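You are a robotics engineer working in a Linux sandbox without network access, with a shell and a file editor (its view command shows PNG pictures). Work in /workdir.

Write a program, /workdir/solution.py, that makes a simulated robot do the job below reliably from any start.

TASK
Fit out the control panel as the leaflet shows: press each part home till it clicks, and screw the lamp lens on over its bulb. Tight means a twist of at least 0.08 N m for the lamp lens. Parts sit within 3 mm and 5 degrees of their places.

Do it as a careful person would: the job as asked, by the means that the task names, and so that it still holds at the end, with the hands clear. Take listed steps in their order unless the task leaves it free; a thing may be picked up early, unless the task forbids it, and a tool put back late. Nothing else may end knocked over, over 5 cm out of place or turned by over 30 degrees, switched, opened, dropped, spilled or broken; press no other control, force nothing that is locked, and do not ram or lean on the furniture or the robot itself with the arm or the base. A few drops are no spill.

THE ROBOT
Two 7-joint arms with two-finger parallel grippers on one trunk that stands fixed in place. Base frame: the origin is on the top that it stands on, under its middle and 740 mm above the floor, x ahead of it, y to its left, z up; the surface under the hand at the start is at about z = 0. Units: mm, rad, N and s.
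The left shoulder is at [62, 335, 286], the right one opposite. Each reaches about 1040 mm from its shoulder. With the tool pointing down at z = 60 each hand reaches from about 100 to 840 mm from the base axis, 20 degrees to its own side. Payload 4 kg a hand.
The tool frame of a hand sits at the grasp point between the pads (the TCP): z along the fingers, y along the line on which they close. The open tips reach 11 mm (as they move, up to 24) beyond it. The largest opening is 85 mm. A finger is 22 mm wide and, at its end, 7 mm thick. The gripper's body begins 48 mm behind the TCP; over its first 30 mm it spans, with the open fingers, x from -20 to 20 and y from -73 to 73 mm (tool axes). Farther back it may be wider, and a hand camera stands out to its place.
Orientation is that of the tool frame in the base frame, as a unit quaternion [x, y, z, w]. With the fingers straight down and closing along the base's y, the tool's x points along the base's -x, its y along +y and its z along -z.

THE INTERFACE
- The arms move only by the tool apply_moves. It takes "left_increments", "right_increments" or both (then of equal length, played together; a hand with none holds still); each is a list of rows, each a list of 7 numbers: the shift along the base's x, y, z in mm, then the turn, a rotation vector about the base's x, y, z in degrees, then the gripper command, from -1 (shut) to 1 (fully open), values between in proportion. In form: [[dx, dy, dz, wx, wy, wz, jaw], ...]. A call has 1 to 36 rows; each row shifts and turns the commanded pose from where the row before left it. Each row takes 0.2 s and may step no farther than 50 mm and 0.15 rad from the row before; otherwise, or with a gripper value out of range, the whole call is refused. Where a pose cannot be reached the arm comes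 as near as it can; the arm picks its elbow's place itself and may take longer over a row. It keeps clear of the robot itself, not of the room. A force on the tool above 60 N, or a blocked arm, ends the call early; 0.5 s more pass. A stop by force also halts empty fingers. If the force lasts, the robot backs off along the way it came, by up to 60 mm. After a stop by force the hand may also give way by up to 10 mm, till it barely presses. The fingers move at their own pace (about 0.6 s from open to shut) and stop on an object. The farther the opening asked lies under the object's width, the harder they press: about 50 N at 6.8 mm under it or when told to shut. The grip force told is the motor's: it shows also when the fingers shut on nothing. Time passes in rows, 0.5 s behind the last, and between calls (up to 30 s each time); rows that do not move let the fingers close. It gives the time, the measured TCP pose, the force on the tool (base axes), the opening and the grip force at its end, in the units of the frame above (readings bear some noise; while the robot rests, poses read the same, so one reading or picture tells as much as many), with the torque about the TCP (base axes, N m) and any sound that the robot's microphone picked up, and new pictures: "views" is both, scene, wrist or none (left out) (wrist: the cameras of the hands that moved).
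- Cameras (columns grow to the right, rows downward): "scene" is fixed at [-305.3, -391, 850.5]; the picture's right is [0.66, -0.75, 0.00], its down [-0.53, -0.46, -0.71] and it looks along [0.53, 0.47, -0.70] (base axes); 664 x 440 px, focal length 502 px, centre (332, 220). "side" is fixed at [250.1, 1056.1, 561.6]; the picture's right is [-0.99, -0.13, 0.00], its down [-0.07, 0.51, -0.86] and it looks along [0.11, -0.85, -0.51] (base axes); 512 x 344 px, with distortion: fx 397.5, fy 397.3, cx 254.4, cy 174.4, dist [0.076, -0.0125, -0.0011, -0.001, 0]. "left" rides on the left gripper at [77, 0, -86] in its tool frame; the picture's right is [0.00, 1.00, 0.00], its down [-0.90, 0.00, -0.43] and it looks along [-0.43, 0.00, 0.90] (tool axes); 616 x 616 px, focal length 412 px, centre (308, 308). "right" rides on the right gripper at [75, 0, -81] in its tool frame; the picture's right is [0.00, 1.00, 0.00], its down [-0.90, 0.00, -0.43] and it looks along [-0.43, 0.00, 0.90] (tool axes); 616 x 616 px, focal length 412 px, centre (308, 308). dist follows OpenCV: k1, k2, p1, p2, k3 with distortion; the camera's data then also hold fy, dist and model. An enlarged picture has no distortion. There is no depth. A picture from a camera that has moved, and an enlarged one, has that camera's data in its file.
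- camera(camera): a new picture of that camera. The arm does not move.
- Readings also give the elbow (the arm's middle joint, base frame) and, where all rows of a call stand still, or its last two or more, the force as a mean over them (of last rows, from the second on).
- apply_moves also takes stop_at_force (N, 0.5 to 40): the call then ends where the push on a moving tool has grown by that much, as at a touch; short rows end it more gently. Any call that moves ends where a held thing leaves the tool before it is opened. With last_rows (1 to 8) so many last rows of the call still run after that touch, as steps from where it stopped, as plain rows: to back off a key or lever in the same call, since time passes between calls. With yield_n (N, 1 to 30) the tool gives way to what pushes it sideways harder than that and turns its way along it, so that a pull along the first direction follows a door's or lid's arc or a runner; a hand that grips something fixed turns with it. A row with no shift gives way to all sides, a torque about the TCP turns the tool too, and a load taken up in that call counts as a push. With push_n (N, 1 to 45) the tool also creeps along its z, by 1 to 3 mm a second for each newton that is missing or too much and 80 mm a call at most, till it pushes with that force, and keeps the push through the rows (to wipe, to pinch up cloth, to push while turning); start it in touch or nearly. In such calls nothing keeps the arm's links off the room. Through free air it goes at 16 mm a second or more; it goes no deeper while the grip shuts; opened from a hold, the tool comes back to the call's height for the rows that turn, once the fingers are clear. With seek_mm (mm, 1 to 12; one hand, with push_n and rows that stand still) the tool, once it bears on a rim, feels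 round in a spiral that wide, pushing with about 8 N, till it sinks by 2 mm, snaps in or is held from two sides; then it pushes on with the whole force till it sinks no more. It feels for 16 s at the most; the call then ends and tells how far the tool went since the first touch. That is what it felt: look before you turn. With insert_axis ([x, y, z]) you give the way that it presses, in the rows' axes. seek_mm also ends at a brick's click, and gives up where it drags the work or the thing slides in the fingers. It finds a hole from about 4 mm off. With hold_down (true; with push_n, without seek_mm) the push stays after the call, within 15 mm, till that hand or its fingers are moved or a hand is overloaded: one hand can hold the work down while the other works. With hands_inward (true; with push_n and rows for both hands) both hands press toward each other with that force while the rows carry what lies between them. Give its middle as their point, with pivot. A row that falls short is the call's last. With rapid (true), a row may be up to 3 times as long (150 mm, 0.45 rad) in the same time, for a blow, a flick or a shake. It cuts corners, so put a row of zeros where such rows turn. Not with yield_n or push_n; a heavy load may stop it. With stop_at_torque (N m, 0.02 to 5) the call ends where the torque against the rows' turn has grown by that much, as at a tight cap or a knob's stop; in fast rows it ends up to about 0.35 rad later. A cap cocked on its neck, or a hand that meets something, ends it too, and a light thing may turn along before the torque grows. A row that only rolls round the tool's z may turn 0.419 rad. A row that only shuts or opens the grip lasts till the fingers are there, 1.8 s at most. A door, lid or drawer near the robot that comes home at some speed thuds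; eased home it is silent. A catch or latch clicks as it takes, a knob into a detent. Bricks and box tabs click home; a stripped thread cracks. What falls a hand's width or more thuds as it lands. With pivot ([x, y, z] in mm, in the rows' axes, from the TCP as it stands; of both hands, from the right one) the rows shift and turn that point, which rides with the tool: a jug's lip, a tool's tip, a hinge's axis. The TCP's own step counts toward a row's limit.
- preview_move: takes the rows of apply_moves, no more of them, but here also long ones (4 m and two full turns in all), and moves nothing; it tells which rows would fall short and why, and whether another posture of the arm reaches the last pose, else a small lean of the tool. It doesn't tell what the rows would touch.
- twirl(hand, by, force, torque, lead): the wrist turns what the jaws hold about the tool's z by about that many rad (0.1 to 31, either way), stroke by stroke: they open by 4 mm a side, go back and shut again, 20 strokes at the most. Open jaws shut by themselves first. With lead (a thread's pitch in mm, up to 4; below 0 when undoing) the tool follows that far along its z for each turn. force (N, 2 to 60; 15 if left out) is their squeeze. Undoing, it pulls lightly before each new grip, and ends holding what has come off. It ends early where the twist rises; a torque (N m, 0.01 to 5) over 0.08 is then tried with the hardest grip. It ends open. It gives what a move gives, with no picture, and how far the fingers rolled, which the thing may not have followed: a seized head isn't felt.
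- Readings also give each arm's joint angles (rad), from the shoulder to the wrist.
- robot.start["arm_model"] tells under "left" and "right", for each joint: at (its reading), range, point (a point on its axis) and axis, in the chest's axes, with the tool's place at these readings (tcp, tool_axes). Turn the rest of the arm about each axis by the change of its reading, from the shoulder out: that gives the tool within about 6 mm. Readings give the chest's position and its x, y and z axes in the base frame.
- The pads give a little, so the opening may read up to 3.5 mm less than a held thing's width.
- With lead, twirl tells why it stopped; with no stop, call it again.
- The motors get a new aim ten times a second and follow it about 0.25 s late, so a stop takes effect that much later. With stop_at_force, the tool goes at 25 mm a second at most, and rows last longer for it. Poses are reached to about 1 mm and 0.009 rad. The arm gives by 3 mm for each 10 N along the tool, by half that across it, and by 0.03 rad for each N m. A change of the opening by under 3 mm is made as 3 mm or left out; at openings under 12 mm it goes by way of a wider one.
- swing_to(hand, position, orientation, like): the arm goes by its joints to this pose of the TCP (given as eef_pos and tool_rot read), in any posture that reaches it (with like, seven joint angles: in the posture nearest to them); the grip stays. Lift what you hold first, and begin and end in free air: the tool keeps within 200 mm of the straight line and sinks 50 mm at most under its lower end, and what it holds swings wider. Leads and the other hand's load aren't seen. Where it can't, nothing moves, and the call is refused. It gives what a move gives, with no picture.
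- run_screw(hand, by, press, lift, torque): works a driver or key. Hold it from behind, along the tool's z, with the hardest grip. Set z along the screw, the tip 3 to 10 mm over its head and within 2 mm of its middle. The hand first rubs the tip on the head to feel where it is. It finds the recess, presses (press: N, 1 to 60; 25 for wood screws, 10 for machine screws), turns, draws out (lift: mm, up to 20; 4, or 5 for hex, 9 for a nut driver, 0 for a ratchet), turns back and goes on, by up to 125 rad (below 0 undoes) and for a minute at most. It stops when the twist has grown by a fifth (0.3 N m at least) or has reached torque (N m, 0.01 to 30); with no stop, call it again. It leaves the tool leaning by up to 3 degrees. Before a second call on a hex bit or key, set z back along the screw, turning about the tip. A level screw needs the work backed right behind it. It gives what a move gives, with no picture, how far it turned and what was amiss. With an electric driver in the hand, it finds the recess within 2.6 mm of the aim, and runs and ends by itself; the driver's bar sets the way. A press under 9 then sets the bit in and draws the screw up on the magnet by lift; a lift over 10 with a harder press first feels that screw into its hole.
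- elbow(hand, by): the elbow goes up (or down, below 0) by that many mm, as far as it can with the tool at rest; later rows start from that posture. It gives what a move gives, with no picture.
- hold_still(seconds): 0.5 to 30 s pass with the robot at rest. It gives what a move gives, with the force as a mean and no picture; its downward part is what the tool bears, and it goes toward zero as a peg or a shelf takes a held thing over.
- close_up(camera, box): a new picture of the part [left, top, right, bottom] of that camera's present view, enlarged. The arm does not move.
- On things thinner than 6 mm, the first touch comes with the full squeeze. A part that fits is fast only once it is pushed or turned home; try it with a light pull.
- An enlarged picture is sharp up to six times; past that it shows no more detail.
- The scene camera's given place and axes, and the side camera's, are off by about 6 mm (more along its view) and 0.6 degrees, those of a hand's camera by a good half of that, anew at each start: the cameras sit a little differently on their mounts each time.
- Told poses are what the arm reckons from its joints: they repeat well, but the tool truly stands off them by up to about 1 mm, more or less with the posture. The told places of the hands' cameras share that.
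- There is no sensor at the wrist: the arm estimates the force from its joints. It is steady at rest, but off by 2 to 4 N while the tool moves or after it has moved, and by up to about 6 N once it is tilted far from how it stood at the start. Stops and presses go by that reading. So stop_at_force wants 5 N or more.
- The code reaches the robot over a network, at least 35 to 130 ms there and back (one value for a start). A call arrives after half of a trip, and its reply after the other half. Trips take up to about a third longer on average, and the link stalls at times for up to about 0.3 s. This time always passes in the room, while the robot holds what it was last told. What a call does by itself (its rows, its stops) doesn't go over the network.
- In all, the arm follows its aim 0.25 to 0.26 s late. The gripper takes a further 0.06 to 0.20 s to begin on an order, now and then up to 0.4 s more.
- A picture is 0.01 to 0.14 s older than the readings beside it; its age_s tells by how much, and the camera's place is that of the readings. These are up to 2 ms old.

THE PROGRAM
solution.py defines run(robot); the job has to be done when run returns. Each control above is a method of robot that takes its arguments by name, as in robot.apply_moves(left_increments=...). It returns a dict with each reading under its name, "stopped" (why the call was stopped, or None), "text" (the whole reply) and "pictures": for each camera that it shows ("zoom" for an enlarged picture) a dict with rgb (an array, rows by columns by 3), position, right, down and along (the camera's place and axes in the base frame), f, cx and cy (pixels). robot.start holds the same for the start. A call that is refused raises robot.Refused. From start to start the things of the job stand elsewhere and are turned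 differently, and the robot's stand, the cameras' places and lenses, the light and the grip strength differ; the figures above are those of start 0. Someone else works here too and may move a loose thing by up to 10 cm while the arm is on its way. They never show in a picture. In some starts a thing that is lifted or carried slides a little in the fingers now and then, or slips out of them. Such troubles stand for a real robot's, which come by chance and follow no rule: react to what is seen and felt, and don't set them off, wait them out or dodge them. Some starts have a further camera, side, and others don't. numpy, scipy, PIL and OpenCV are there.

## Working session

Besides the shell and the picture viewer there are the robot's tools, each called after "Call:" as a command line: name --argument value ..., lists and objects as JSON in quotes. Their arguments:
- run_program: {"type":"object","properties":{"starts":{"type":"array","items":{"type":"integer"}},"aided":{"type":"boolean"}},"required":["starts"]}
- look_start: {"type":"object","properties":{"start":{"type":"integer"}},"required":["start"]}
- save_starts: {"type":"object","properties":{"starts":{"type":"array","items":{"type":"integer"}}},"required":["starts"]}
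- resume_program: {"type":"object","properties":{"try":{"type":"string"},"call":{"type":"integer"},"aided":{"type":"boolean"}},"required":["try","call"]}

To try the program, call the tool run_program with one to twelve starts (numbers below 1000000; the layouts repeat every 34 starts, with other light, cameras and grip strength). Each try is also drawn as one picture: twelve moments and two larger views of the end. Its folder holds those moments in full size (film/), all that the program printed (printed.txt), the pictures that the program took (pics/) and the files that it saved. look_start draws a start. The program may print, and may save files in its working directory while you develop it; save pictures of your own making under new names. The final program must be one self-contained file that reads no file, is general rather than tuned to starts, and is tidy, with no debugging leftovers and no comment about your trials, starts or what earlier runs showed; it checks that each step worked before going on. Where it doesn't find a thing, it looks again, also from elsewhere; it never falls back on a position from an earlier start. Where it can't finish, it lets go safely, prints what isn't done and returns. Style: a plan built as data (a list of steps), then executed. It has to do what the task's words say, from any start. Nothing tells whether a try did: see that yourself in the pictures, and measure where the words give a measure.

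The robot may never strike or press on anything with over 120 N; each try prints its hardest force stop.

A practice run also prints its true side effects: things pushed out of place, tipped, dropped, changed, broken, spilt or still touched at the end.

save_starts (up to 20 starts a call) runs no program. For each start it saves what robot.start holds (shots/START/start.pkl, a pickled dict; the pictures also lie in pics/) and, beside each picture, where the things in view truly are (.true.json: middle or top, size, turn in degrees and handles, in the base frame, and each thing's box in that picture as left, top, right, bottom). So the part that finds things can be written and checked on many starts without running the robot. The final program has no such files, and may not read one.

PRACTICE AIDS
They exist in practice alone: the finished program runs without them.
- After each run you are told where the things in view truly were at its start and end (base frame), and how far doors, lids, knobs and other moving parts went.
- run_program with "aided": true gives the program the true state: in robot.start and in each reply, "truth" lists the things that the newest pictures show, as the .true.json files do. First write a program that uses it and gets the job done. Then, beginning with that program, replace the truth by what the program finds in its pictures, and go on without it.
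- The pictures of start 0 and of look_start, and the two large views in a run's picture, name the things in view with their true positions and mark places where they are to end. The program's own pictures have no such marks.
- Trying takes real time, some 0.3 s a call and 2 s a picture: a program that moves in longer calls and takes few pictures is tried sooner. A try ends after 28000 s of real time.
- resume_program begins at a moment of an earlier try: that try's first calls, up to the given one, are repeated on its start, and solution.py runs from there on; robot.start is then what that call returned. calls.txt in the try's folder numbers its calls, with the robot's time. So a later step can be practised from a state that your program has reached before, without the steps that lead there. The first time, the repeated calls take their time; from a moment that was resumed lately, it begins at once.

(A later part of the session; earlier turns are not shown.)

View /workdir/pics/a.png

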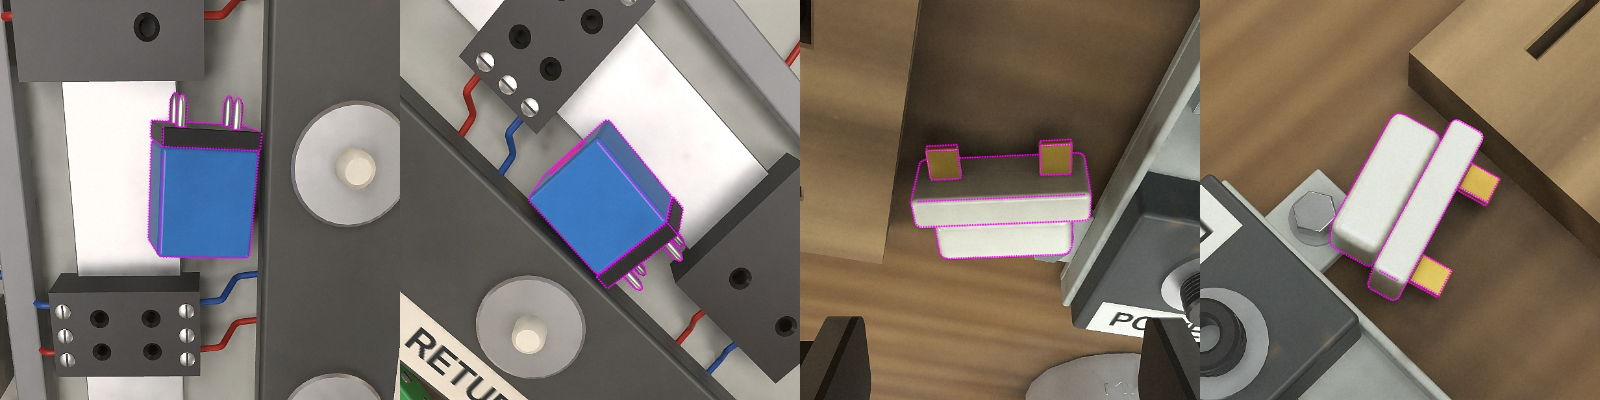

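```bash
cd /workdir && wc -l src/* && cat mk.sh
```

```text
   102 src/10_geometry.py
    97 src/20_shapes.py
    82 src/30_arm.py
    54 src/35_colours.py
   206 src/40_models.py
   106 src/45_grips.py
   334 src/50_vision.py
   271 src/55_bench.py
   338 src/60_rig.py
   236 src/65_choices.py
   143 src/70_eyes.py
   352 src/80_work.py
    47 src/90_job.py
  2368 total
#!/bin/bash
# mk.sh [extra files]: build solution.py
cd /workdir; python3 - "$@" <<'P'
import glob,sys
open('solution.py','w').write('\n\n'.join(open(f).read().strip('\n')+'\n' for f in sorted(glob.glob('src/*.py'))+sys.argv[1:]))
P
python3 -m py_compile solution.py; wc -l solution.py
```

```bash
cd /workdir && cat src/80_work*
```

```text
PUSHES = (20, 32, 45)
LENS_PITCH, LENS_TURNS, LENS_TORQUE = 1.5, 3, 0.14


class Work:
    """Picks parts up, passes them from hand to hand and fits them."""

    def __init__(self, robot):
        self.bench = Bench()
        self.rig = Rig(robot, self.bench.room)
        self.eyes = Eyes(self.rig, self.bench)

    def survey(self):
        if not self.bench.furniture:
            self.eyes.survey()
            self.eyes.search(SEATS)

    def choices(self, part, seat=None, without=()):
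        return Choices(self.rig, self.bench, part, seat, without)

    def note_grip(self, part):
        part.grip["pose"] = inverse(part.pose) @ self.rig.tool(part.hand)

    def grasp(self, part, hand, grip, outer):
        """Come in from the outer pose to a grip on the part, and close the fingers on it."""
        rig, tool = self.rig, part.pose @ grip["pose"]
        rig.mind_exit(hand, outer, tool)
        if rig.feel(hand, tool, 9) > 3:
            rig.barred.append((hand, tool))
            part.bumps += 1
            raise Trouble(f"the {hand} hand met something on its way to the {part.kind}")
        if not (5 if grip["rough"] else grip["width"] - 4.5) < rig.set_jaw(hand, 0) < grip["width"] + 2.5:
            rig.barred.append((hand, tool))
            if not part.hand:
                self.bench.lose(part)
            raise Trouble(f"the {hand} hand closed to {rig.width(hand):.0f} mm, not on the {part.kind} as planned")
        rig.loads.pop(part.hand, None)
        part.hand, part.grip, rig.loads[hand] = hand, grip.copy(), part
        part.grip["pose"] = grip["pose"] @ nudge(step_of(inverse(tool) @ rig.tool(hand)) * [1, 0, 1, 0, 1, 0])
        if grip["rough"]:
            part.grip["width"] = rig.width(hand)

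    def release(self, part):
        hand, part.hand = part.hand, None
        del self.rig.loads[hand]
        self.rig.set_jaw(hand, part.grip["width"] + 10)
        return hand

    def inspect(self, part, views):
        """Measure a part that lies about; where the views leave doubt, look from other sides too."""
        bench = self.bench
        while True:
            bench.prepare(views[-3:], [part])
            T, share = pinpoint(part.model, part.pose, views[-3:])
            trust = bench.trust(part.model, T, share, views[-3:])
            if trust > 0.9 and share > 0.7 or trust < 0.35 or len(views) > 2 or not (view := self.eyes.study(part, views)):
                break
            views.append(view)
        if trust < 0.5 or share < 0.53:
            bench.refute(part)
            raise Trouble(f"the {part.kind} isn't where it was")
        if part.model.upright and T[2, 2] > 0.985:
            T = centred(part.model, HERE[None, :3, :3], apply(T, part.model.middle))[0]
        part.pose = tidied(part.kind, bench.settled(part, T, views[-1].eye))

    def inspect_held(self, part, views):
        """Measure where a part sits between the fingers."""
        axes, model = self.rig.tool(part.hand)[:3, :3], part.model
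        for view in views:
            view.open_light = False
        self.bench.prepare(views, [part])
        T, share = track(model, part.pose, views, axes, spread_of((1.5, 0.7, 1.5), (1.5, 2.5, 1.5)))
        if part.kind == "timer":
            T, share = flipped(model, T, views)
        if share < 0.72:
            slid = [track(model, part.pose, views, axes, spread_of((mm, 0.7, mm), (1.5, 2 * mm, 1.5))) for mm in (4, 8)]
            T, share = max([(T, share + 0.08)] + slid, key=lambda found: found[1])
        if self.bench.trust(model, T, share, views) < 0.45:
            raise Trouble(f"the {part.kind} can't be made out in the hand")
        part.pose = tidied(part.kind, T, part.pose)
        self.note_grip(part)

    def pick_up(self, part, seat=None):
        """Look at a part from close by and take it."""
        rig, views, hand = self.rig, [], None
        for _ in range(5):
            choices = self.choices(part, seat)
            choice = choices.pick(hand)
            if choice:
                looked, (hand, grip, _) = hand, choice
                chain = pick_chain(part.pose @ grip["pose"])
                if hand == looked and alike(chain[0], rig.tool(hand), 40, 25):
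                    rig.visit(hand, chain)
                    rig.set_jaw(hand, grip["width"] + 2 * widest_spare(grip, part.pose, choices.obstacles))
                    self.grasp(part, hand, grip, chain[0])
                    return rig.withdraw(hand)
                rig.set_jaw(hand, max(PEEP, grip["width"] + 16))
                rig.visit(hand, chain)
                view = self.eyes.look(hand, part.middle, part.model.radius + 30)
            elif len(views) > 1 or not (view := self.eyes.study(part, views)):
                break
            views.append(view)
            self.inspect(part, views)
        raise Cramped(f"the fingers find no room at the {part.kind}")

    def pass_over(self, part, seat):
        """The other hand takes the part by its top; gives whether there was a way."""
        rig, giver, taker, like = self.rig, part.hand, OTHER[part.hand], None
        for _ in range(4):
            choices = self.choices(part, seat)
            if not (taking := choices.takeover(taker, part.grip, like)):
                break
            grip, width = taking[1], part.grip["width"]
            if like is not None and turn_between(grip["pose"], like) < 25:
                outer = backed(part.pose @ grip["pose"], STAND_OFF)
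                rig.set_jaw(taker, grip["width"] + 9)
                rig.glide(taker, outer)
                self.grasp(part, taker, grip, outer)
                del rig.exits[taker]
                rig.mind_exit(giver, backed(rig.tool(giver), 70), rig.tool(giver))
                rig.set_jaw(giver, width + 9)
                rig.withdraw(giver)
                return True
            if (meeting := choices.meeting(giver, grip)) is None:
                break
            rig.visit(giver, [meeting, backed(meeting, 70)])
            rig.set_jaw(taker, max(PEEP, grip["width"] + 30))
            rig.visit(taker, [backed(part.pose @ grip["pose"], STAND_OFF + 15), part.pose @ grip["pose"]], meeting=True)
            self.inspect_held(part, [self.eyes.look(hand, part.middle, part.model.radius + 15) for hand in (giver, taker)])
            like = inverse(part.pose) @ rig.tool(taker)
        return False

    def put_down(self, part):
        """Lay the part on a free spot of the bench."""
        rig, hand = self.rig, part.hand
        tool = self.choices(part, self.bench.vacancy(part.kind)).resting()
        if tool is None:
            raise Trouble(f"there is no room to lay the {part.kind} down")
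        chain = pick_chain(tool)
        rig.visit(hand, chain)
        rig.mind_exit(hand, *chain)
        rig.feel(hand, backed(tool, 10), 8)
        if rig.feel(hand, raised(tool, -1.5), 6, 2) > 9:
            rig.barred.append((hand, tool))
            raise Trouble(f"something lies where the {part.kind} was to go")
        part.shifts += 1
        rig.withdraw(self.release(part))

    def aim(self, part, home):
        """Measure the part in the hand and its seat in one view; gives the part's pose when it is home."""
        bench = self.bench
        view = self.eyes.look(part.hand, (part.middle + home[:3, 3]) / 2, 62)
        self.inspect_held(part, [view])
        bench.prepare([view])
        panel, _ = fit(bench.panel_model, bench.panel.pose, [view], (2.5, 1.5, 1, 0.6), spread_of(1.0, 0.2), home)
        return tidied(part.kind, panel @ inverse(bench.panel.pose) @ home, part.pose)

    def offer(self, part, home):
        """Carry the part to its seat and lower it till it bears; gives its measured pose at home."""
        rig, hand, lead = self.rig, part.hand, LEAD_IN[part.kind]
        chain = seat_chain(part.kind, home @ part.grip["pose"])
        rig.visit(hand, chain)
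        rig.mind_exit(hand, *chain)
        rig.glide(hand, raised(chain[1], lead + 12))
        home = self.aim(part, home)
        tool = home @ part.grip["pose"]
        if not alike(tool, chain[1], 5, 5):
            raise Trouble(f"the {part.kind} has shifted in the fingers")
        rig.glide(hand, raised(tool, lead + 4))
        rig.feel(hand, raised(tool, -3), 10, 2)
        if part.failures > 1 and part.pose[2, 3] - home[2, 3] > lead - 1.5:
            rig.press(hand, 15, seek_mm=3)
        return home

    def push(self, hand, clicks, rim=np.inf):
        """Push down ever harder, unless the hand stays above a rim; gives whether there has been a click since that count."""
        rig = self.rig
        for force in PUSHES:
            if rig.clicks == clicks and (force == PUSHES[0] or rig.tool(hand)[2, 3] < rim):
                rig.press(hand, force)
        rig.press(hand, 6)
        return rig.clicks > clicks

    def touch(self, hand, chain):
        """Set shut fingertips on something from above."""
        rig = self.rig
        rig.visit(hand, chain)
        rig.set_jaw(hand, 0)
        rig.mind_exit(hand, *chain[:2])
        rig.feel(hand, raised(chain[1], 16), 10)
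        rig.feel(hand, raised(chain[1], -4), 6, 2)

    def tamp(self, part, clicks):
        """Press on the top of a part with shut fingertips till it clicks."""
        rig, touch = self.rig, self.choices(part).touching(apply(part.pose, Z * part.model.high[2]), 0 * Z)
        if touch:
            hand, tool = touch
            self.touch(hand, [raised(tool, 70), tool])
            if not self.push(hand, clicks):
                rig.play(hand, between(rig.tool(hand), raised(rig.tool(hand), -16), 2))
            rig.withdraw(hand)

    def drag(self, part, hand, tool, way):
        """Draw a part along with fingertips that press lightly on its top."""
        self.touch(hand, [raised(tool, 70), tool, shift(*way) @ tool])
        self.rig.press(hand, 8, way)
        part.pose = shift(*0.8 * way) @ part.pose
        self.rig.withdraw(hand)

    def sits(self, part, hand):
        """Look whether the part is in its seat; gives by how much it stands proud."""
        bench, home = self.bench, part.pose
        self.rig.set_jaw(hand, max(PEEP, self.rig.width(hand)))
        view = self.eyes.look(hand, part.middle, 62)
        bench.prepare([view])
        panel, _ = fit(bench.panel_model, bench.panel.pose, [view], (2.5, 1.5, 1, 0.6), spread_of(1.0, 0.2), home)
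        home = panel @ inverse(bench.panel.pose) @ home
        bench.prepare([view], [part])
        T, share = track(part.model, home, [view], home[:3, :3], spread_of((0.4, 0.4, 3), 1))
        miss = step_of(inverse(home) @ tidied(part.kind, T, home))
        if bench.trust(part.model, T, share, [view]) < 0.4 or np.linalg.norm(miss[:2]) > 3 or np.linalg.norm(miss[3:]) > 0.09:
            raise Trouble(f"the {part.kind} doesn't sit in its seat")
        return miss[2]

    def press_home(self, part, home, number):
        """Press a part into its seat till it clicks: in the grip first, then with the fingertips."""
        rig, hand, lead, clicks = self.rig, part.hand, LEAD_IN[part.kind], self.rig.clicks
        home = self.offer(part, home)
        clicked = self.push(hand, clicks, (home @ part.grip["pose"])[2, 3] + lead - 1)
        if not clicked:
            home = self.aim(part, home)
            if not alike(part.pose, raised(home, lead / 2 - 2), lead / 2 + 0.5, 5):
                raise Trouble(f"the {part.kind} won't go into its seat")
        self.release(part)
        part.pose, part.seat = home, number if clicked else None
        rig.withdraw(hand)
        if not clicked:
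            self.tamp(part, clicks)
            if rig.clicks == clicks:
                raise Trouble(f"the {part.kind} won't click home")
            part.seat = number

    def screw_home(self, part, home, number):
        """Set the lens on its thread and turn it down till it is tight."""
        home = self.offer(part, home)
        if 7 < part.pose[2, 3] - home[2, 3] < 12:
            self.rig.press(part.hand, 8)
        if part.pose[2, 3] - home[2, 3] > 8.7:
            raise Trouble("the lens won't go over the bulb")
        rig, hand, tool = self.rig, part.hand, self.rig.tool(part.hand)
        upright = pose(frame(-Z, tool[:3, 1]), np.r_[home[:2, 3], tool[2, 3]])
        if alike(tool, upright, 2, 3):
            del rig.loads[hand]
            part.hand = None
        else:
            self.release(part)
            rig.glide(hand, upright)
        part.pose, rolled = home, 0.0
        while rolled < 2.2 * LENS_TURNS * math.tau:
            twirl = rig.twirl(hand, 12, torque=LENS_TORQUE, lead=LENS_PITCH)
            rolled += max(twirl["fingers rolled"], 1)
            if twirl["stopped"]:
                break
        tight = "twist" in (twirl["stopped"] or "")
        if tight and rolled < 0.5 * LENS_TURNS * math.tau:
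            rig.twirl(hand, -rolled - 3, lead=-LENS_PITCH)
            tight = False
        rig.set_jaw(hand, part.grip["width"] + 12)
        rig.withdraw(hand)
        if not tight or self.sits(part, hand) > 2.5:
            raise Trouble("the lens didn't come tight on its thread")
        part.seat = number

    def make_room(self, part, seat):
        """Lay aside a loose neighbour that leaves the fingers no room at a part, or else drag the part away."""
        for other in self.bench.loose():
            near = other is not part and np.linalg.norm(other.middle - part.middle) < 110
            if near and self.choices(part, seat, [other]).pick() and self.choices(other).pick():
                self.pick_up(other)
                return self.put_down(other)
        if dragging := self.choices(part, seat).dragging():
            return self.drag(part, *dragging)
        self.bench.refute(part)
        raise Cramped(f"no room can be made at the {part.kind}")

    def free(self, part, seat=None):
        """Pick a part up, making room at it where there is none."""
        for _ in range(2):
            try:
                return self.pick_up(part, seat)
            except Cramped:
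                self.make_room(part, seat)
        return self.pick_up(part, seat)

    def next_part(self, kind):
        """The loose part of a kind that is best fitted next."""
        bench = self.bench
        if bench.leads or not bench.loose(kind):
            self.eyes.search([kind] if bench.missing(kind) else SEATS)
        if not bench.loose(kind):
            bench.refuted.clear()
            raise Trouble(f"no {kind} is to be seen")
        return min(bench.loose(kind), key=lambda part: (not part.hand, part.failures, not bench.in_panel(part)))

    def fit_part(self, kind, number, fasten):
        """Bring a part of this kind to one of its seats and fasten it there."""
        bench = self.bench
        if any((part.kind, part.seat) == (kind, number) for part in bench.parts):
            return None
        for part in list(self.rig.loads.values()):
            if part.kind != kind:
                self.put_down(part)
        part, seat = self.next_part(kind), bench.seat(kind, number)
        for other in bench.loose():
            if other is not part and not part.hand and bench.in_panel(other) and other.failures < 2:
                other.failures += 1
                self.free(other)
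                self.put_down(other)
                other.failures = 0
        part.failures += 1
        for _ in range(6):
            if not part.hand:
                self.free(part, seat)
            if part.grip["fits"] and (home := self.choices(part, seat).seating(part.hand, part.grip)) is not None:
                return fasten(self, part, home, number)
            if part.grip["rough"] or not self.pass_over(part, seat):
                self.put_down(part)
        raise Trouble(f"no grip brings the {kind} to its seat")

    def recover(self):
        """After a mishap: let things come to rest, see what the hands still hold, and get them into free air."""
        rig = self.rig
        rig.call("hold_still", seconds=2)
        for hand in HANDS:
            if hand in rig.loads and not rig.holds(hand):
                self.bench.lose(rig.loads.pop(hand))
            if hand not in rig.loads and 3 < rig.width(hand) > rig.jaw[hand] + 2:
                rig.set_jaw(hand, rig.width(hand) + 8)
        for hand in HANDS:
            try:
                rig.withdraw(hand)
            except Trouble:
                if hand in rig.loads:
                    self.release(rig.loads[hand])
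                rig.withdraw(hand)

    def retire(self):
        """Lay down whatever is still held, and take both hands away."""
        for part in list(self.rig.loads.values()):
            self.put_down(part)
        for hand in HANDS:
            self.rig.park(hand)
```

```bash
cd /workdir && cat src/65_choices.py src/45_grips.py src/90_job.py
```

```text
# How far above its seat a part is when it first can touch the panel's fittings.
LEAD_IN = {"link plug": 8.8, "fuse": 10.5, "timer": 10.0, "relay": 8.2, "bulb": 9.0, "lens": 27.0,
           "green button": 8.3, "black button": 8.3, "red button": 8.3}
STAND_OFF = 45.0
PEEP = 58.0
STEEPEST = 62.0
STANDS_UPRIGHT = ("relay", "timer", "lens", "green button", "black button", "red button")
STANDS_ON_TOP = ("link plug", "fuse", "relay", "timer", "green button", "black button")


def slant_of(tools):
    return np.degrees(np.arccos(np.clip(-tools[..., 2, 2], -1, 1)))


def pick_chain(tool):
    """The straight way in to a grip, from where the hand looks at the part."""
    return [backed(tool, max(70, (92 - tool[2, 3]) / -tool[2, 2])), tool]


def seat_chain(kind, tool):
    return [raised(tool, LEAD_IN[kind] + 60), tool]


def fingertips(point, slant, yaw=0):
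    """The tool's pose at which the lowest edge of its shut fingers lies at a point."""
    R = turn(Z, yaw) @ turn(Y, slant) @ DOWN
    return pose(R, point - R @ [-10 * np.sign(R[2, 0].round(3)), 0, tip_reach(0)])


def over_bench(grips, T):
    """Which grips on a part at the pose T keep the gripper off the bench's top."""
    good, up = np.zeros(len(grips), bool), (T @ grips["pose"])[:, 2]
    for width in np.unique(grips["width"]):
        own, blocks = grips["width"] == width, closing_blocks(width, 5)
        low = up[own, 3:] + up[own, :3] @ blocks[:, :3].T - blocks[:, 15]
        for k in range(3):
            low -= np.abs(up[own, :3] @ blocks[:, 3 * k + 3:3 * k + 6].T) * blocks[:, 12 + k]
        good[own] = (low[:, :2].min(1) > 1.5) & (low[:, 2:].min(1) > 6)
    return good


def layings(part, grip, steady=True):
    """The poses, at the origin, in which a part can be laid down from a grip; the best first. Unless they
    have to be steady, the last are those from which it will topple."""
    closing, options = grip["pose"][:3, 1], []
    side, rolls = np.cross(Z, closing), part.kind not in SYMMETRY
    ups = ((Z, part.kind in STANDS_UPRIGHT, 1.5), (Z * -1, part.kind in STANDS_ON_TOP, -1.5), (side, True, -rolls), (-side, True, -rolls))
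    for up, stands, merit in [(-grip["pose"][:3, 2], True, 0)] if grip["rough"] else ups:
        R = frame(up, closing).T
        T = pose(R, Z * -(part.model.corners @ R[2]).min())
        if (stands or not steady) and slant_of(T @ grip["pose"]) < STEEPEST and over_bench(grip[None], raised(T, 3))[0]:
            options.append((merit + 9 * stands - slant_of(T @ grip["pose"]) / 45, T))
    return [T for _, T in sorted(options, key=lambda option: -option[0])]


def best_of_each(grips, scores):
    """The best grip of each attitude and width with its score, the best first."""
    order = np.argsort(-scores)[:np.isfinite(scores).sum()]
    keys = np.column_stack([grips["pose"][order, :3, 1:3].reshape(-1, 6).round(2) + 0.0, grips["width"][order]])
    return [(scores[k], grips[k]) for k in order[np.sort(np.unique(keys, axis=0, return_index=True)[1])]]


class Choices:
    """Chooses grips, hands and places for bringing one part to one seat, or just out of the way."""

    def __init__(self, rig, bench, part, seat=None, without=()):
        self.rig, self.bench, self.part, self.seat = rig, bench, part, seat
        self.grips = np.concatenate([grips_of(part.kind, part.model), grabs_of(part.model, part.pose)])
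        self.obstacles = np.vstack([bench.obstacles([part, *without]), TRUNK, rig.columns])
        self.fixed, self.costs = rig.fixed(), {}

    def cost(self, hand, chain):
        """The effort of going to a chain of straight moves; infinite where the arm can't follow it."""
        key = hand, *(chain[-1][:3] * [10, 10, 10, 0.05]).round().ravel()
        if key not in self.costs:
            self.costs[key] = (self.rig.posture_for(hand, chain, self.fixed) or [np.inf])[0]
        return self.costs[key]

    def seating(self, hand, grip):
        """The best pose of the part in its seat for this hand and grip, or None."""
        options = []
        for T in self.seat @ np.array(spins(self.part.kind)):
            cost = self.cost(hand, seat_chain(self.part.kind, T @ grip["pose"]))
            if np.isfinite(cost) and (room := grip_room(grip[None], T, self.obstacles, 4.5, 10)[0]) > 0.5:
                options.append((cost - room / 3, T))
        return min(options, key=lambda option: option[0])[1] if options else None

    def takeover(self, taker, held, like=None):
        """The score and the grip by which a hand best takes the part from the other, to fit it; or None."""
        grips = self.grips[self.grips["fits"]]
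        leaving = placed(np.array([backed(held["pose"], d) for d in (0, 15, 40)]), closing_blocks(held["width"], 4.5))
        giver, bulk = np.vstack(leaving), np.vstack(leaving[:, -BULKY:])
        room = grip_room(grips, HERE, giver, 4.5)
        scores = (grips["merit"] + np.minimum(room, 4.5) / 10 - slant_of(grips["pose"]) / 50
                  - 3 * np.maximum(-0.5 - grips["pose"][:, :3, 2] @ held["pose"][:3, 2], 0))
        if like is not None:
            scores += 0.5 * (turn_between(grips["pose"], like) < 22)
        for score, grip in best_of_each(grips, np.where(room > 1.5, scores, -np.inf))[:14]:
            way = placed(np.array([backed(grip["pose"], d) for d in (12, 28, STAND_OFF)]), closing_blocks(grip["width"], 4.5))
            apart = clearance(way[:, -BULKY:], bulk, 15).min() > 14 and clearance(way, giver, 3).min() > 1.5
            if apart and self.seating(taker, grip) is not None:
                return score, grip
        return None

    def candidates(self, usable, bonus, looking):
        """Grips by which the part can be taken where it lies, with their scores."""
        tools = self.part.pose @ self.grips["pose"]
        scores = self.grips["merit"] + bonus - 0.4 * (slant_of(tools) / 45) ** 2
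        if looking:
            scores += 0.15 * (turn_between(tools, self.rig.tool(looking)) < 22)
        usable = np.flatnonzero(usable & (slant_of(tools) < STEEPEST))
        usable = usable[over_bench(self.grips[usable], self.part.pose)]
        room = grip_room(self.grips[usable], self.part.pose, self.obstacles)
        scores = np.where(room > 0.8 + min(self.part.bumps, 3), scores[usable] + 0.25 * np.sqrt(np.clip(room, 0, 4)), -np.inf)
        return best_of_each(self.grips[usable], scores)

    def pick(self, looking=None, onward=False):
        """The best hand and grip for picking the part up, and what follows: fit, pass or, unless the grip has to
        lead onward, a mere shift to another place."""
        bare, wide, rough, options = self.grips["bare"], self.grips["width"] > 26, self.grips["rough"], []
        ways = [] if onward else [("shift", ~rough, -0.6 - self.part.shifts), ("shift", rough, -1.0 - self.part.shifts)]
        if self.seat is not None:
            camera_in_way = self.grips["pose"][:, 2, 0] > 0.3
            spared = np.where(wide, 0.7 + np.clip(bare, -5, 20) / 70, np.minimum(bare, 20) / 20) - 0.3 * camera_in_way
            ways = [("fit", self.grips["fits"], 1.0), ("pass", ((bare > 9) | wide) & ~rough, spared - 0.6)] + ways
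        for way, usable, bonus in ways:
            for score, grip in self.candidates(usable, bonus, looking)[:40]:
                if score < max([option[0] for option in options], default=-np.inf):
                    break
                chain = pick_chain(self.part.pose @ grip["pose"])
                path = placed(np.array(between(*chain, 15.0)[:-1]), closing_blocks(grip["width"], LEAST_SPARE))
                peep = placed(chain[0], gripper_blocks(min(max(PEEP, grip["width"] + 16), OPEN)))
                if (clearance(path, self.obstacles, 2).min() < 0.8 or clearance(peep, np.vstack([self.fixed, LOW_AIR]), 4)[0] < 3
                        or way == "shift" and not layings(self.part, grip)):
                    continue
                for hand in HANDS:
                    cost = self.cost(hand, chain)
                    cost += max(np.linalg.norm(self.part.middle - self.rig.arms[hand].shoulder) - 550, 0) / 50
                    if not np.isfinite(cost) or way == "fit" and self.seating(hand, grip) is None:
                        continue
                    if taking := (self.takeover(OTHER[hand], grip) if way == "pass" else [1.3]):
                        loss = 0.02 * cost + 0.05 * (hand != looking) + 0.6 * max(1.3 - taking[0], 0)
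                        options.append((score - loss, hand, grip, way))
        return max(options, key=lambda option: option[0])[1:] if options else None

    def meeting(self, giver, taking):
        """The pose of the giving hand at which the other one can come in to its grip, or None."""
        taker, relative = OTHER[giver], inverse(self.part.grip["pose"]) @ taking["pose"]
        vee = frame(-Z - relative[:3, 2] - 0.01 * X, Z - relative[:3, 2])
        facing = frame(Z, -SIDE[giver] * Y)
        angles = grid_of(range(-60, 61, 20), (-30, -15, 0, 15, 30), (-60, -30, 0, 30, 60)).reshape(-1, 3)
        turns = Rotation.from_euler("ZXY", angles, degrees=True).as_matrix() @ facing @ vee.T
        places = grid_of((260, 330, 400), range(-300, 301, 75), (115, 150, 200, 260)).reshape(-1, 3)
        beside = np.abs(apply(inverse(self.bench.panel.pose), places)[:, 1]) > 200
        merit = (-places[:, 2] / 50 + beside - np.linalg.norm(places - self.rig.tool(giver)[:3, 3], axis=1) / 400)[:, None]
        merit = (merit - np.abs(angles) @ [0.01, 0.02, 0.02]).ravel()
        tools = poses_of(np.tile(turns, (len(places), 1, 1)), places.repeat(len(turns), 0))
        for hand, own in ((giver, tools), (taker, tools @ backed(relative, STAND_OFF / 2))):
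            span = np.linalg.norm(own[:, :3, 3] - 290 * own[:, :3, 2] - self.rig.arms[hand].shoulder, axis=1)
            merit -= np.maximum(np.abs(span - 480) - 170, 0) / 15
        pair = np.vstack([self.rig.hand_blocks(giver), placed(relative, gripper_blocks(OPEN))])
        order = np.argsort(-merit)[:600]
        order, options = order[clearance(placed(tools[order], pair), np.vstack([self.fixed, LOW_AIR]), 30) > 25], []
        for k in order[:150]:
            chains = {giver: [tools[k], backed(tools[k], 70)], taker: [backed(tools[k] @ relative, STAND_OFF + 15), tools[k] @ relative]}
            postures = {hand: self.rig.posture_for(hand, chains[hand], self.fixed) for hand in HANDS}
            if all(postures.values()):
                left, right = (self.rig.links(hand, postures[hand][1])[0] for hand in HANDS)
                if clearance(left, right[0], 40)[0] > 35:
                    options.append((merit[k] - 0.3 * sum(cost for cost, _ in postures.values()), tools[k]))
            if len(options) == 12:
                break
        return max(options, key=lambda option: option[0])[1] if options else None

    def supposing(self, T):
        """The choices that there would be with the part at another pose."""
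        return Choices(self.rig, self.bench, Thing(self.part.kind, self.part.model, T), self.seat, [self.part])

    def resting(self):
        """The tool's pose for laying the held part on a free place, best one from which it can go to its seat; or None."""
        part, grip, found = self.part, self.part.grip, []
        spots = apply(self.bench.panel.pose, grid_of(range(-220, 240, 20), range(-500, 501, 20), [0]).reshape(-1, 3))
        free = clearance(rod(spots, spots + 80 * Z, 1)[:, None], self.obstacles, 110)
        merit = np.sqrt(np.maximum(free, 0)) / 2 - np.linalg.norm(spots - part.middle, axis=1) / 400
        for arm in self.rig.arms.values():
            merit += 1.5 * (np.abs(np.linalg.norm((spots - arm.shoulder)[:, :2], axis=1) - 480) < 185)
        merit[free < part.model.radius + 8] = -np.inf
        for _ in range(16):
            if not np.isfinite(merit.max()):
                break
            spot, options = spots[merit.argmax()], []
            merit -= 3 * np.maximum(1 - np.linalg.norm(spots - spot, axis=1) / 150, 0)
            for (rank, T), yaw in itertools.product(enumerate(layings(part, grip) or layings(part, grip, False)), range(0, 360, 45)):
                laid = pose(turn(Z, yaw), spot) @ shift(*-apply(T, part.model.middle)[:2]) @ T
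                if grip_room(grip[None], laid, self.obstacles, 8, 12)[0] > 10:
                    options.append((self.cost(part.hand, pick_chain(laid @ grip["pose"])) + 20 * rank + RANDOM.uniform(0, 1), laid))
            for cost, laid in sorted(options, key=lambda option: option[0])[:2]:
                if np.isfinite(cost):
                    onward = self.supposing(laid).pick(onward=True)
                    found.append((slant_of(laid @ onward[1]["pose"]) if onward else 90, laid @ grip["pose"]))
                    if found[-1][0] < 20:
                        return found[-1][1]
        return min(found, key=lambda option: option[0])[1] if found else None

    def touching(self, point, way):
        """The hand and the tool's pose for pressing on a point with shut fingers and moving along a way; or None."""
        for slant in (0, 20, 40):
            options = []
            for hand, yaw in itertools.product(HANDS, range(0, 360, 30)):
                tool = fingertips(point, slant, yaw)
                chain = [raised(tool, 70), tool, shift(*way) @ tool]
                path = np.array(between(*chain[:2], 10.0) + between(*chain[1:], 10.0))
                if (room := clearance(placed(path, gripper_blocks(0)), self.obstacles, 8).min()) > 1.5:
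                    options.append((self.cost(hand, chain) - room / 3, hand, tool))
            if options and np.isfinite(min(option[0] for option in options)):
                return min(options, key=lambda option: option[0])[1:]
        return None

    def dragging(self):
        """The hand, the tool's pose and the way for dragging the part by its top to where it can be taken; or None."""
        part, ways = self.part, []
        eye, down = apply(inverse(part.pose), part.middle + 100 * Z), -part.pose[2:3, :3]
        top = part.middle + Z * (100 - min(solid.entry(eye, down)[0] for solid in part.model.solids))
        for length, angle in itertools.product((12, 24, 45, 70), range(0, 360, 30)):
            way = length * turn(Z, angle) @ X
            path = np.array([shift(*way * share) @ raised(part.pose, 2) for share in np.linspace(0, 1, 9)])
            room = clearance(placed(path, part.model.blocks), self.obstacles, 40)
            end = apply(inverse(self.bench.panel.pose), part.middle + way)[:2]
            if room.min() > min(room[0], 0) - 1 and (end > BENCH_LOW + 50).all() and (end < BENCH_HIGH - 50).all():
                choices = self.supposing(shift(*way) @ part.pose)
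                grips = choices.candidates(True, 0, None)
                ways.append((len(grips) ** 0.5 + room[-1] / 10 - length / 25 + RANDOM.normal(0, 0.3), way, choices))
        for _, way, choices in sorted(ways, key=lambda option: -option[0])[:12]:
            if (touch := self.touching(top, way)) and choices.pick():
                return *touch, way
        return None
# Where pads may bear on a part: the closing axis, the width, half the face's breadth, the face's span along
# the part's axis, and the span that the pads must keep to.
ANYWHERE = (-99, 99)
FACES = {
    "link plug": [(X, 14, 18, (1, 18), ANYWHERE), (Y, 38, 6, (1, 18), ANYWHERE)],
    "fuse": [(Y, 18, 19, (12, 26), (13, 99)), (X, 44, 6, (12, 26), (13, 99)),
             (X, 54, 10, (1, 10), ANYWHERE), (Y, 24, 25, (1, 10), ANYWHERE)],
    "timer": [(X, 44, 20, (1, 44), ANYWHERE), (Y, 44, 20, (1, 44), ANYWHERE)],
    "relay": [(X, 28, 10, (0, 35), ANYWHERE), (Y, 22, 13, (0, 35), ANYWHERE)],
    "bulb": [(Y, 14, 4, (0, 11), ANYWHERE), (Y, 9, 3.5, (-7.5, -1), (-99, -0.7))],
    "lens": [(Y, 29, 5, (0, 28), ANYWHERE)],
    "green button": [(Y, 27, 5, (0, 15), ANYWHERE)],
    "black button": [(Y, 27, 5, (0, 15), ANYWHERE)],
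    "red button": [(Y, 40, 5, (9, 17.5), ANYWHERE)],
}
# By how many degrees a part may be turned about its axis and still be the same.
SYMMETRY = {"link plug": 180, "fuse": 180, "timer": 360, "relay": 180}
ROUND = 30
LEAST_SPARE = 3.0
GRIP = [("pose", float, (4, 4)), ("width", float), ("merit", float), ("bare", float), ("fits", bool), ("rough", bool)]


def spins(kind):
    return [pose(turn(Z, angle)) for angle in range(0, 360, SYMMETRY.get(kind, ROUND))]


def tidied(kind, T, like=None):
    """The pose that looks the same as T and lies nearest to another; round parts else get a level y axis."""
    if kind not in SYMMETRY:
        level = np.cross(Z, T[:3, 2]) + 1e-3 * Y if like is None else like[:3, 1]
        return pose(frame(T[:3, 2], level), T[:3, 3])
    return T if like is None else max((T @ spin for spin in spins(kind)), key=lambda S: S[:3, 0] @ like[:3, 0])


def grips_of(kind, model):
    """All ways to hold a part: the tool's pose in the part's frame, the width, how well the pads bear,
    how much of the part's top stays bare, and whether the grip serves for fitting the part."""
    batches, top = [], model.middle[2] + model.size[2] / 2
    for (closing, width, half, span, bounds), angle, side in itertools.product(FACES[kind], range(-165, 181, 15), (1, -1)):
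        R = frame(turn(closing, angle) @ -Z, side * closing)
        patch = grid_of(np.linspace(-half, half, 9), np.linspace(*span, 16))
        patch = (patch[..., :1] * np.cross(closing, Z) + patch[..., 1:] * Z) @ R
        middle, nearest = patch.mean((0, 1)), patch[..., 2].min()
        tips = grid_of(middle[0] + np.arange(-18, 19, 2), [0], nearest + np.arange(4.5, 34, 1.5)).reshape(-1, 3)
        under = patch - tips[:, None, None]
        under = (np.abs(under[..., 0]) < 11) & (under[..., 2] < -0.5)
        even = (under & under[:, ::-1]).mean((1, 2))
        area = 2 * half * np.ptp(span) * ((even + under.mean((1, 2))) / 2 if kind in SYMMETRY else even)
        heights = (tips[:, None] + [[-11, 0, 0], [11, 0, 0], [-11, 0, -37], [11, 0, -37]]) @ R[2]
        good = ((area > min(35, half * np.ptp(span))) & (heights.min(1) > bounds[0]) & (heights.max(1) < bounds[1])
                & (tips[:, 2] - (model.corners @ R[:, 2]).min() < 42))
        aside = np.abs(tips[:, 0] - middle[0])
        batch = np.zeros(good.sum(), GRIP)
        batch["pose"] = poses_of(np.tile(R, (len(tips), 1, 1)), (tips - Z * tip_reach(width)) @ R.T)[good]
        batch["width"] = width
        batch["merit"] = (np.sqrt(np.minimum(area / 320, 1)) - aside / 200)[good]
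        batch["bare"] = top - heights.max(1)[good]
        batch["fits"] = (abs(angle) <= (0 if kind == "lens" else 30)) & (aside < 1)[good] & (heights.min(1) > 1.5)[good]
        batches.append(batch)
    grips = np.concatenate(batches)
    if kind in SYMMETRY:
        return grips
    turns = np.array(spins(kind)[:180 // ROUND]).repeat(len(grips), 0)
    grips = np.tile(grips, 180 // ROUND)
    grips["pose"] = turns @ grips["pose"]
    return grips


def grabs_of(model, T):
    """Rough grips from straight above, across whatever the part presents; they only serve to shift it."""
    corners, middle, grabs = apply(T, model.corners), apply(T, model.middle), []
    for yaw, aside, depth in itertools.product(range(0, 360, 15), (-4, 0, 4), (2.5, 4, 6, 9)):
        R = turn(Z, yaw) @ DOWN
        across = (corners - middle) @ R[:, 1]
        if (width := 2 * math.ceil(np.ptp(across) / 2)) < OPEN - 12:
            place = middle + R @ [aside, (across.max() + across.min()) / 2, depth - tip_reach(width)]
            grabs.append((inverse(T) @ pose(R, place), width, depth / 30 - abs(aside) / 40 - width / 100, 0, False, True))
    return np.array(grabs, GRIP)


def closing_blocks(width, spare):
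    """The room that the gripper takes while it closes on a part from this much to spare on either side."""
    opening = min(width + 2 * spare, OPEN)
    blocks = gripper_blocks(opening)
    blocks[:, 2] += tip_reach(width) - tip_reach(opening)
    blocks[:2, 1] -= np.sign(blocks[:2, 1]) * (opening - width) / 4
    blocks[:2, 13] += (opening - width) / 4
    return blocks


def grip_room(grips, T, obstacles, spare=LEAST_SPARE, most=6.0):
    """For each grip on a part at the pose T, how far the gripper stays from the obstacles."""
    room = np.zeros(len(grips))
    for width in np.unique(grips["width"]):
        own, blocks = np.flatnonzero(grips["width"] == width), closing_blocks(width, spare)
        room[own] = clearance(placed(T @ grips["pose"][own], blocks[:2]), obstacles, most)
        own = own[room[own] > 0]
        if len(own):
            room[own] = np.minimum(room[own], clearance(placed(T @ grips["pose"][own], blocks[2:]), obstacles, most + 1) - 1)
    return room


def widest_spare(grip, T, obstacles):
    """How far the fingers can open beyond a grip without coming nearer to anything."""
    need = min(grip_room(grip[None], T, obstacles)[0] - 0.1, 2.5)
    return next((spare for spare in (8.0, 6.0, 4.5) if grip_room(grip[None], T, obstacles, spare)[0] > need), LEAST_SPARE)
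ATTEMPTS, ROUNDS = 8, 2
Step = collections.namedtuple("Step", "name action arguments needs")


def plan():
    """The job as a list of steps, in the leaflet's order; each names the steps that it can't do without."""
    steps = [Step("survey the bench", Work.survey, (), ())]
    for kind, seats in SEATS.items():
        for number in range(len(seats)):
            name = f"{kind} {number + 1} of {len(seats)}" if len(seats) > 1 else f"the {kind}"
            if kind == "lens":
                steps.append(Step(f"screw on {name}", Work.fit_part, (kind, number, Work.screw_home), (steps[0].name, "press in the bulb")))
            else:
                steps.append(Step(f"press in {name}", Work.fit_part, (kind, number, Work.press_home), (steps[0].name,)))
    return steps + [Step("take the hands clear", Work.retire, (), ())]


def carry_out(work, step):
    """Try a step till it works; gives None then, and otherwise the last reason why it didn't."""
    reason = None
    work.rig.barred.clear()
    for _ in range(ATTEMPTS):
        try:
            if reason:
                work.recover()
            step.action(work, *step.arguments)
            return None
        except Trouble as trouble:
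            reason = str(trouble)
            print(f"{step.name}: {reason}")
    with contextlib.suppress(Trouble):
        work.recover()
    return reason


def run(robot):
    """Work through the plan; if anything stays undone, go through it again. Steps that are done do nothing."""
    work, undone = Work(robot), {}
    for _ in range(ROUNDS):
        undone = {}
        for step in plan():
            lacking = [name for name in step.needs if name in undone]
            if reason := f"it needs the step '{lacking[0]}'" if lacking else carry_out(work, step):
                undone[step.name] = reason
        if not undone:
            break
    print("Not done: " + "; ".join(f"{name} ({reason})" for name, reason in undone.items()) if undone else "The panel is fitted out.")
```

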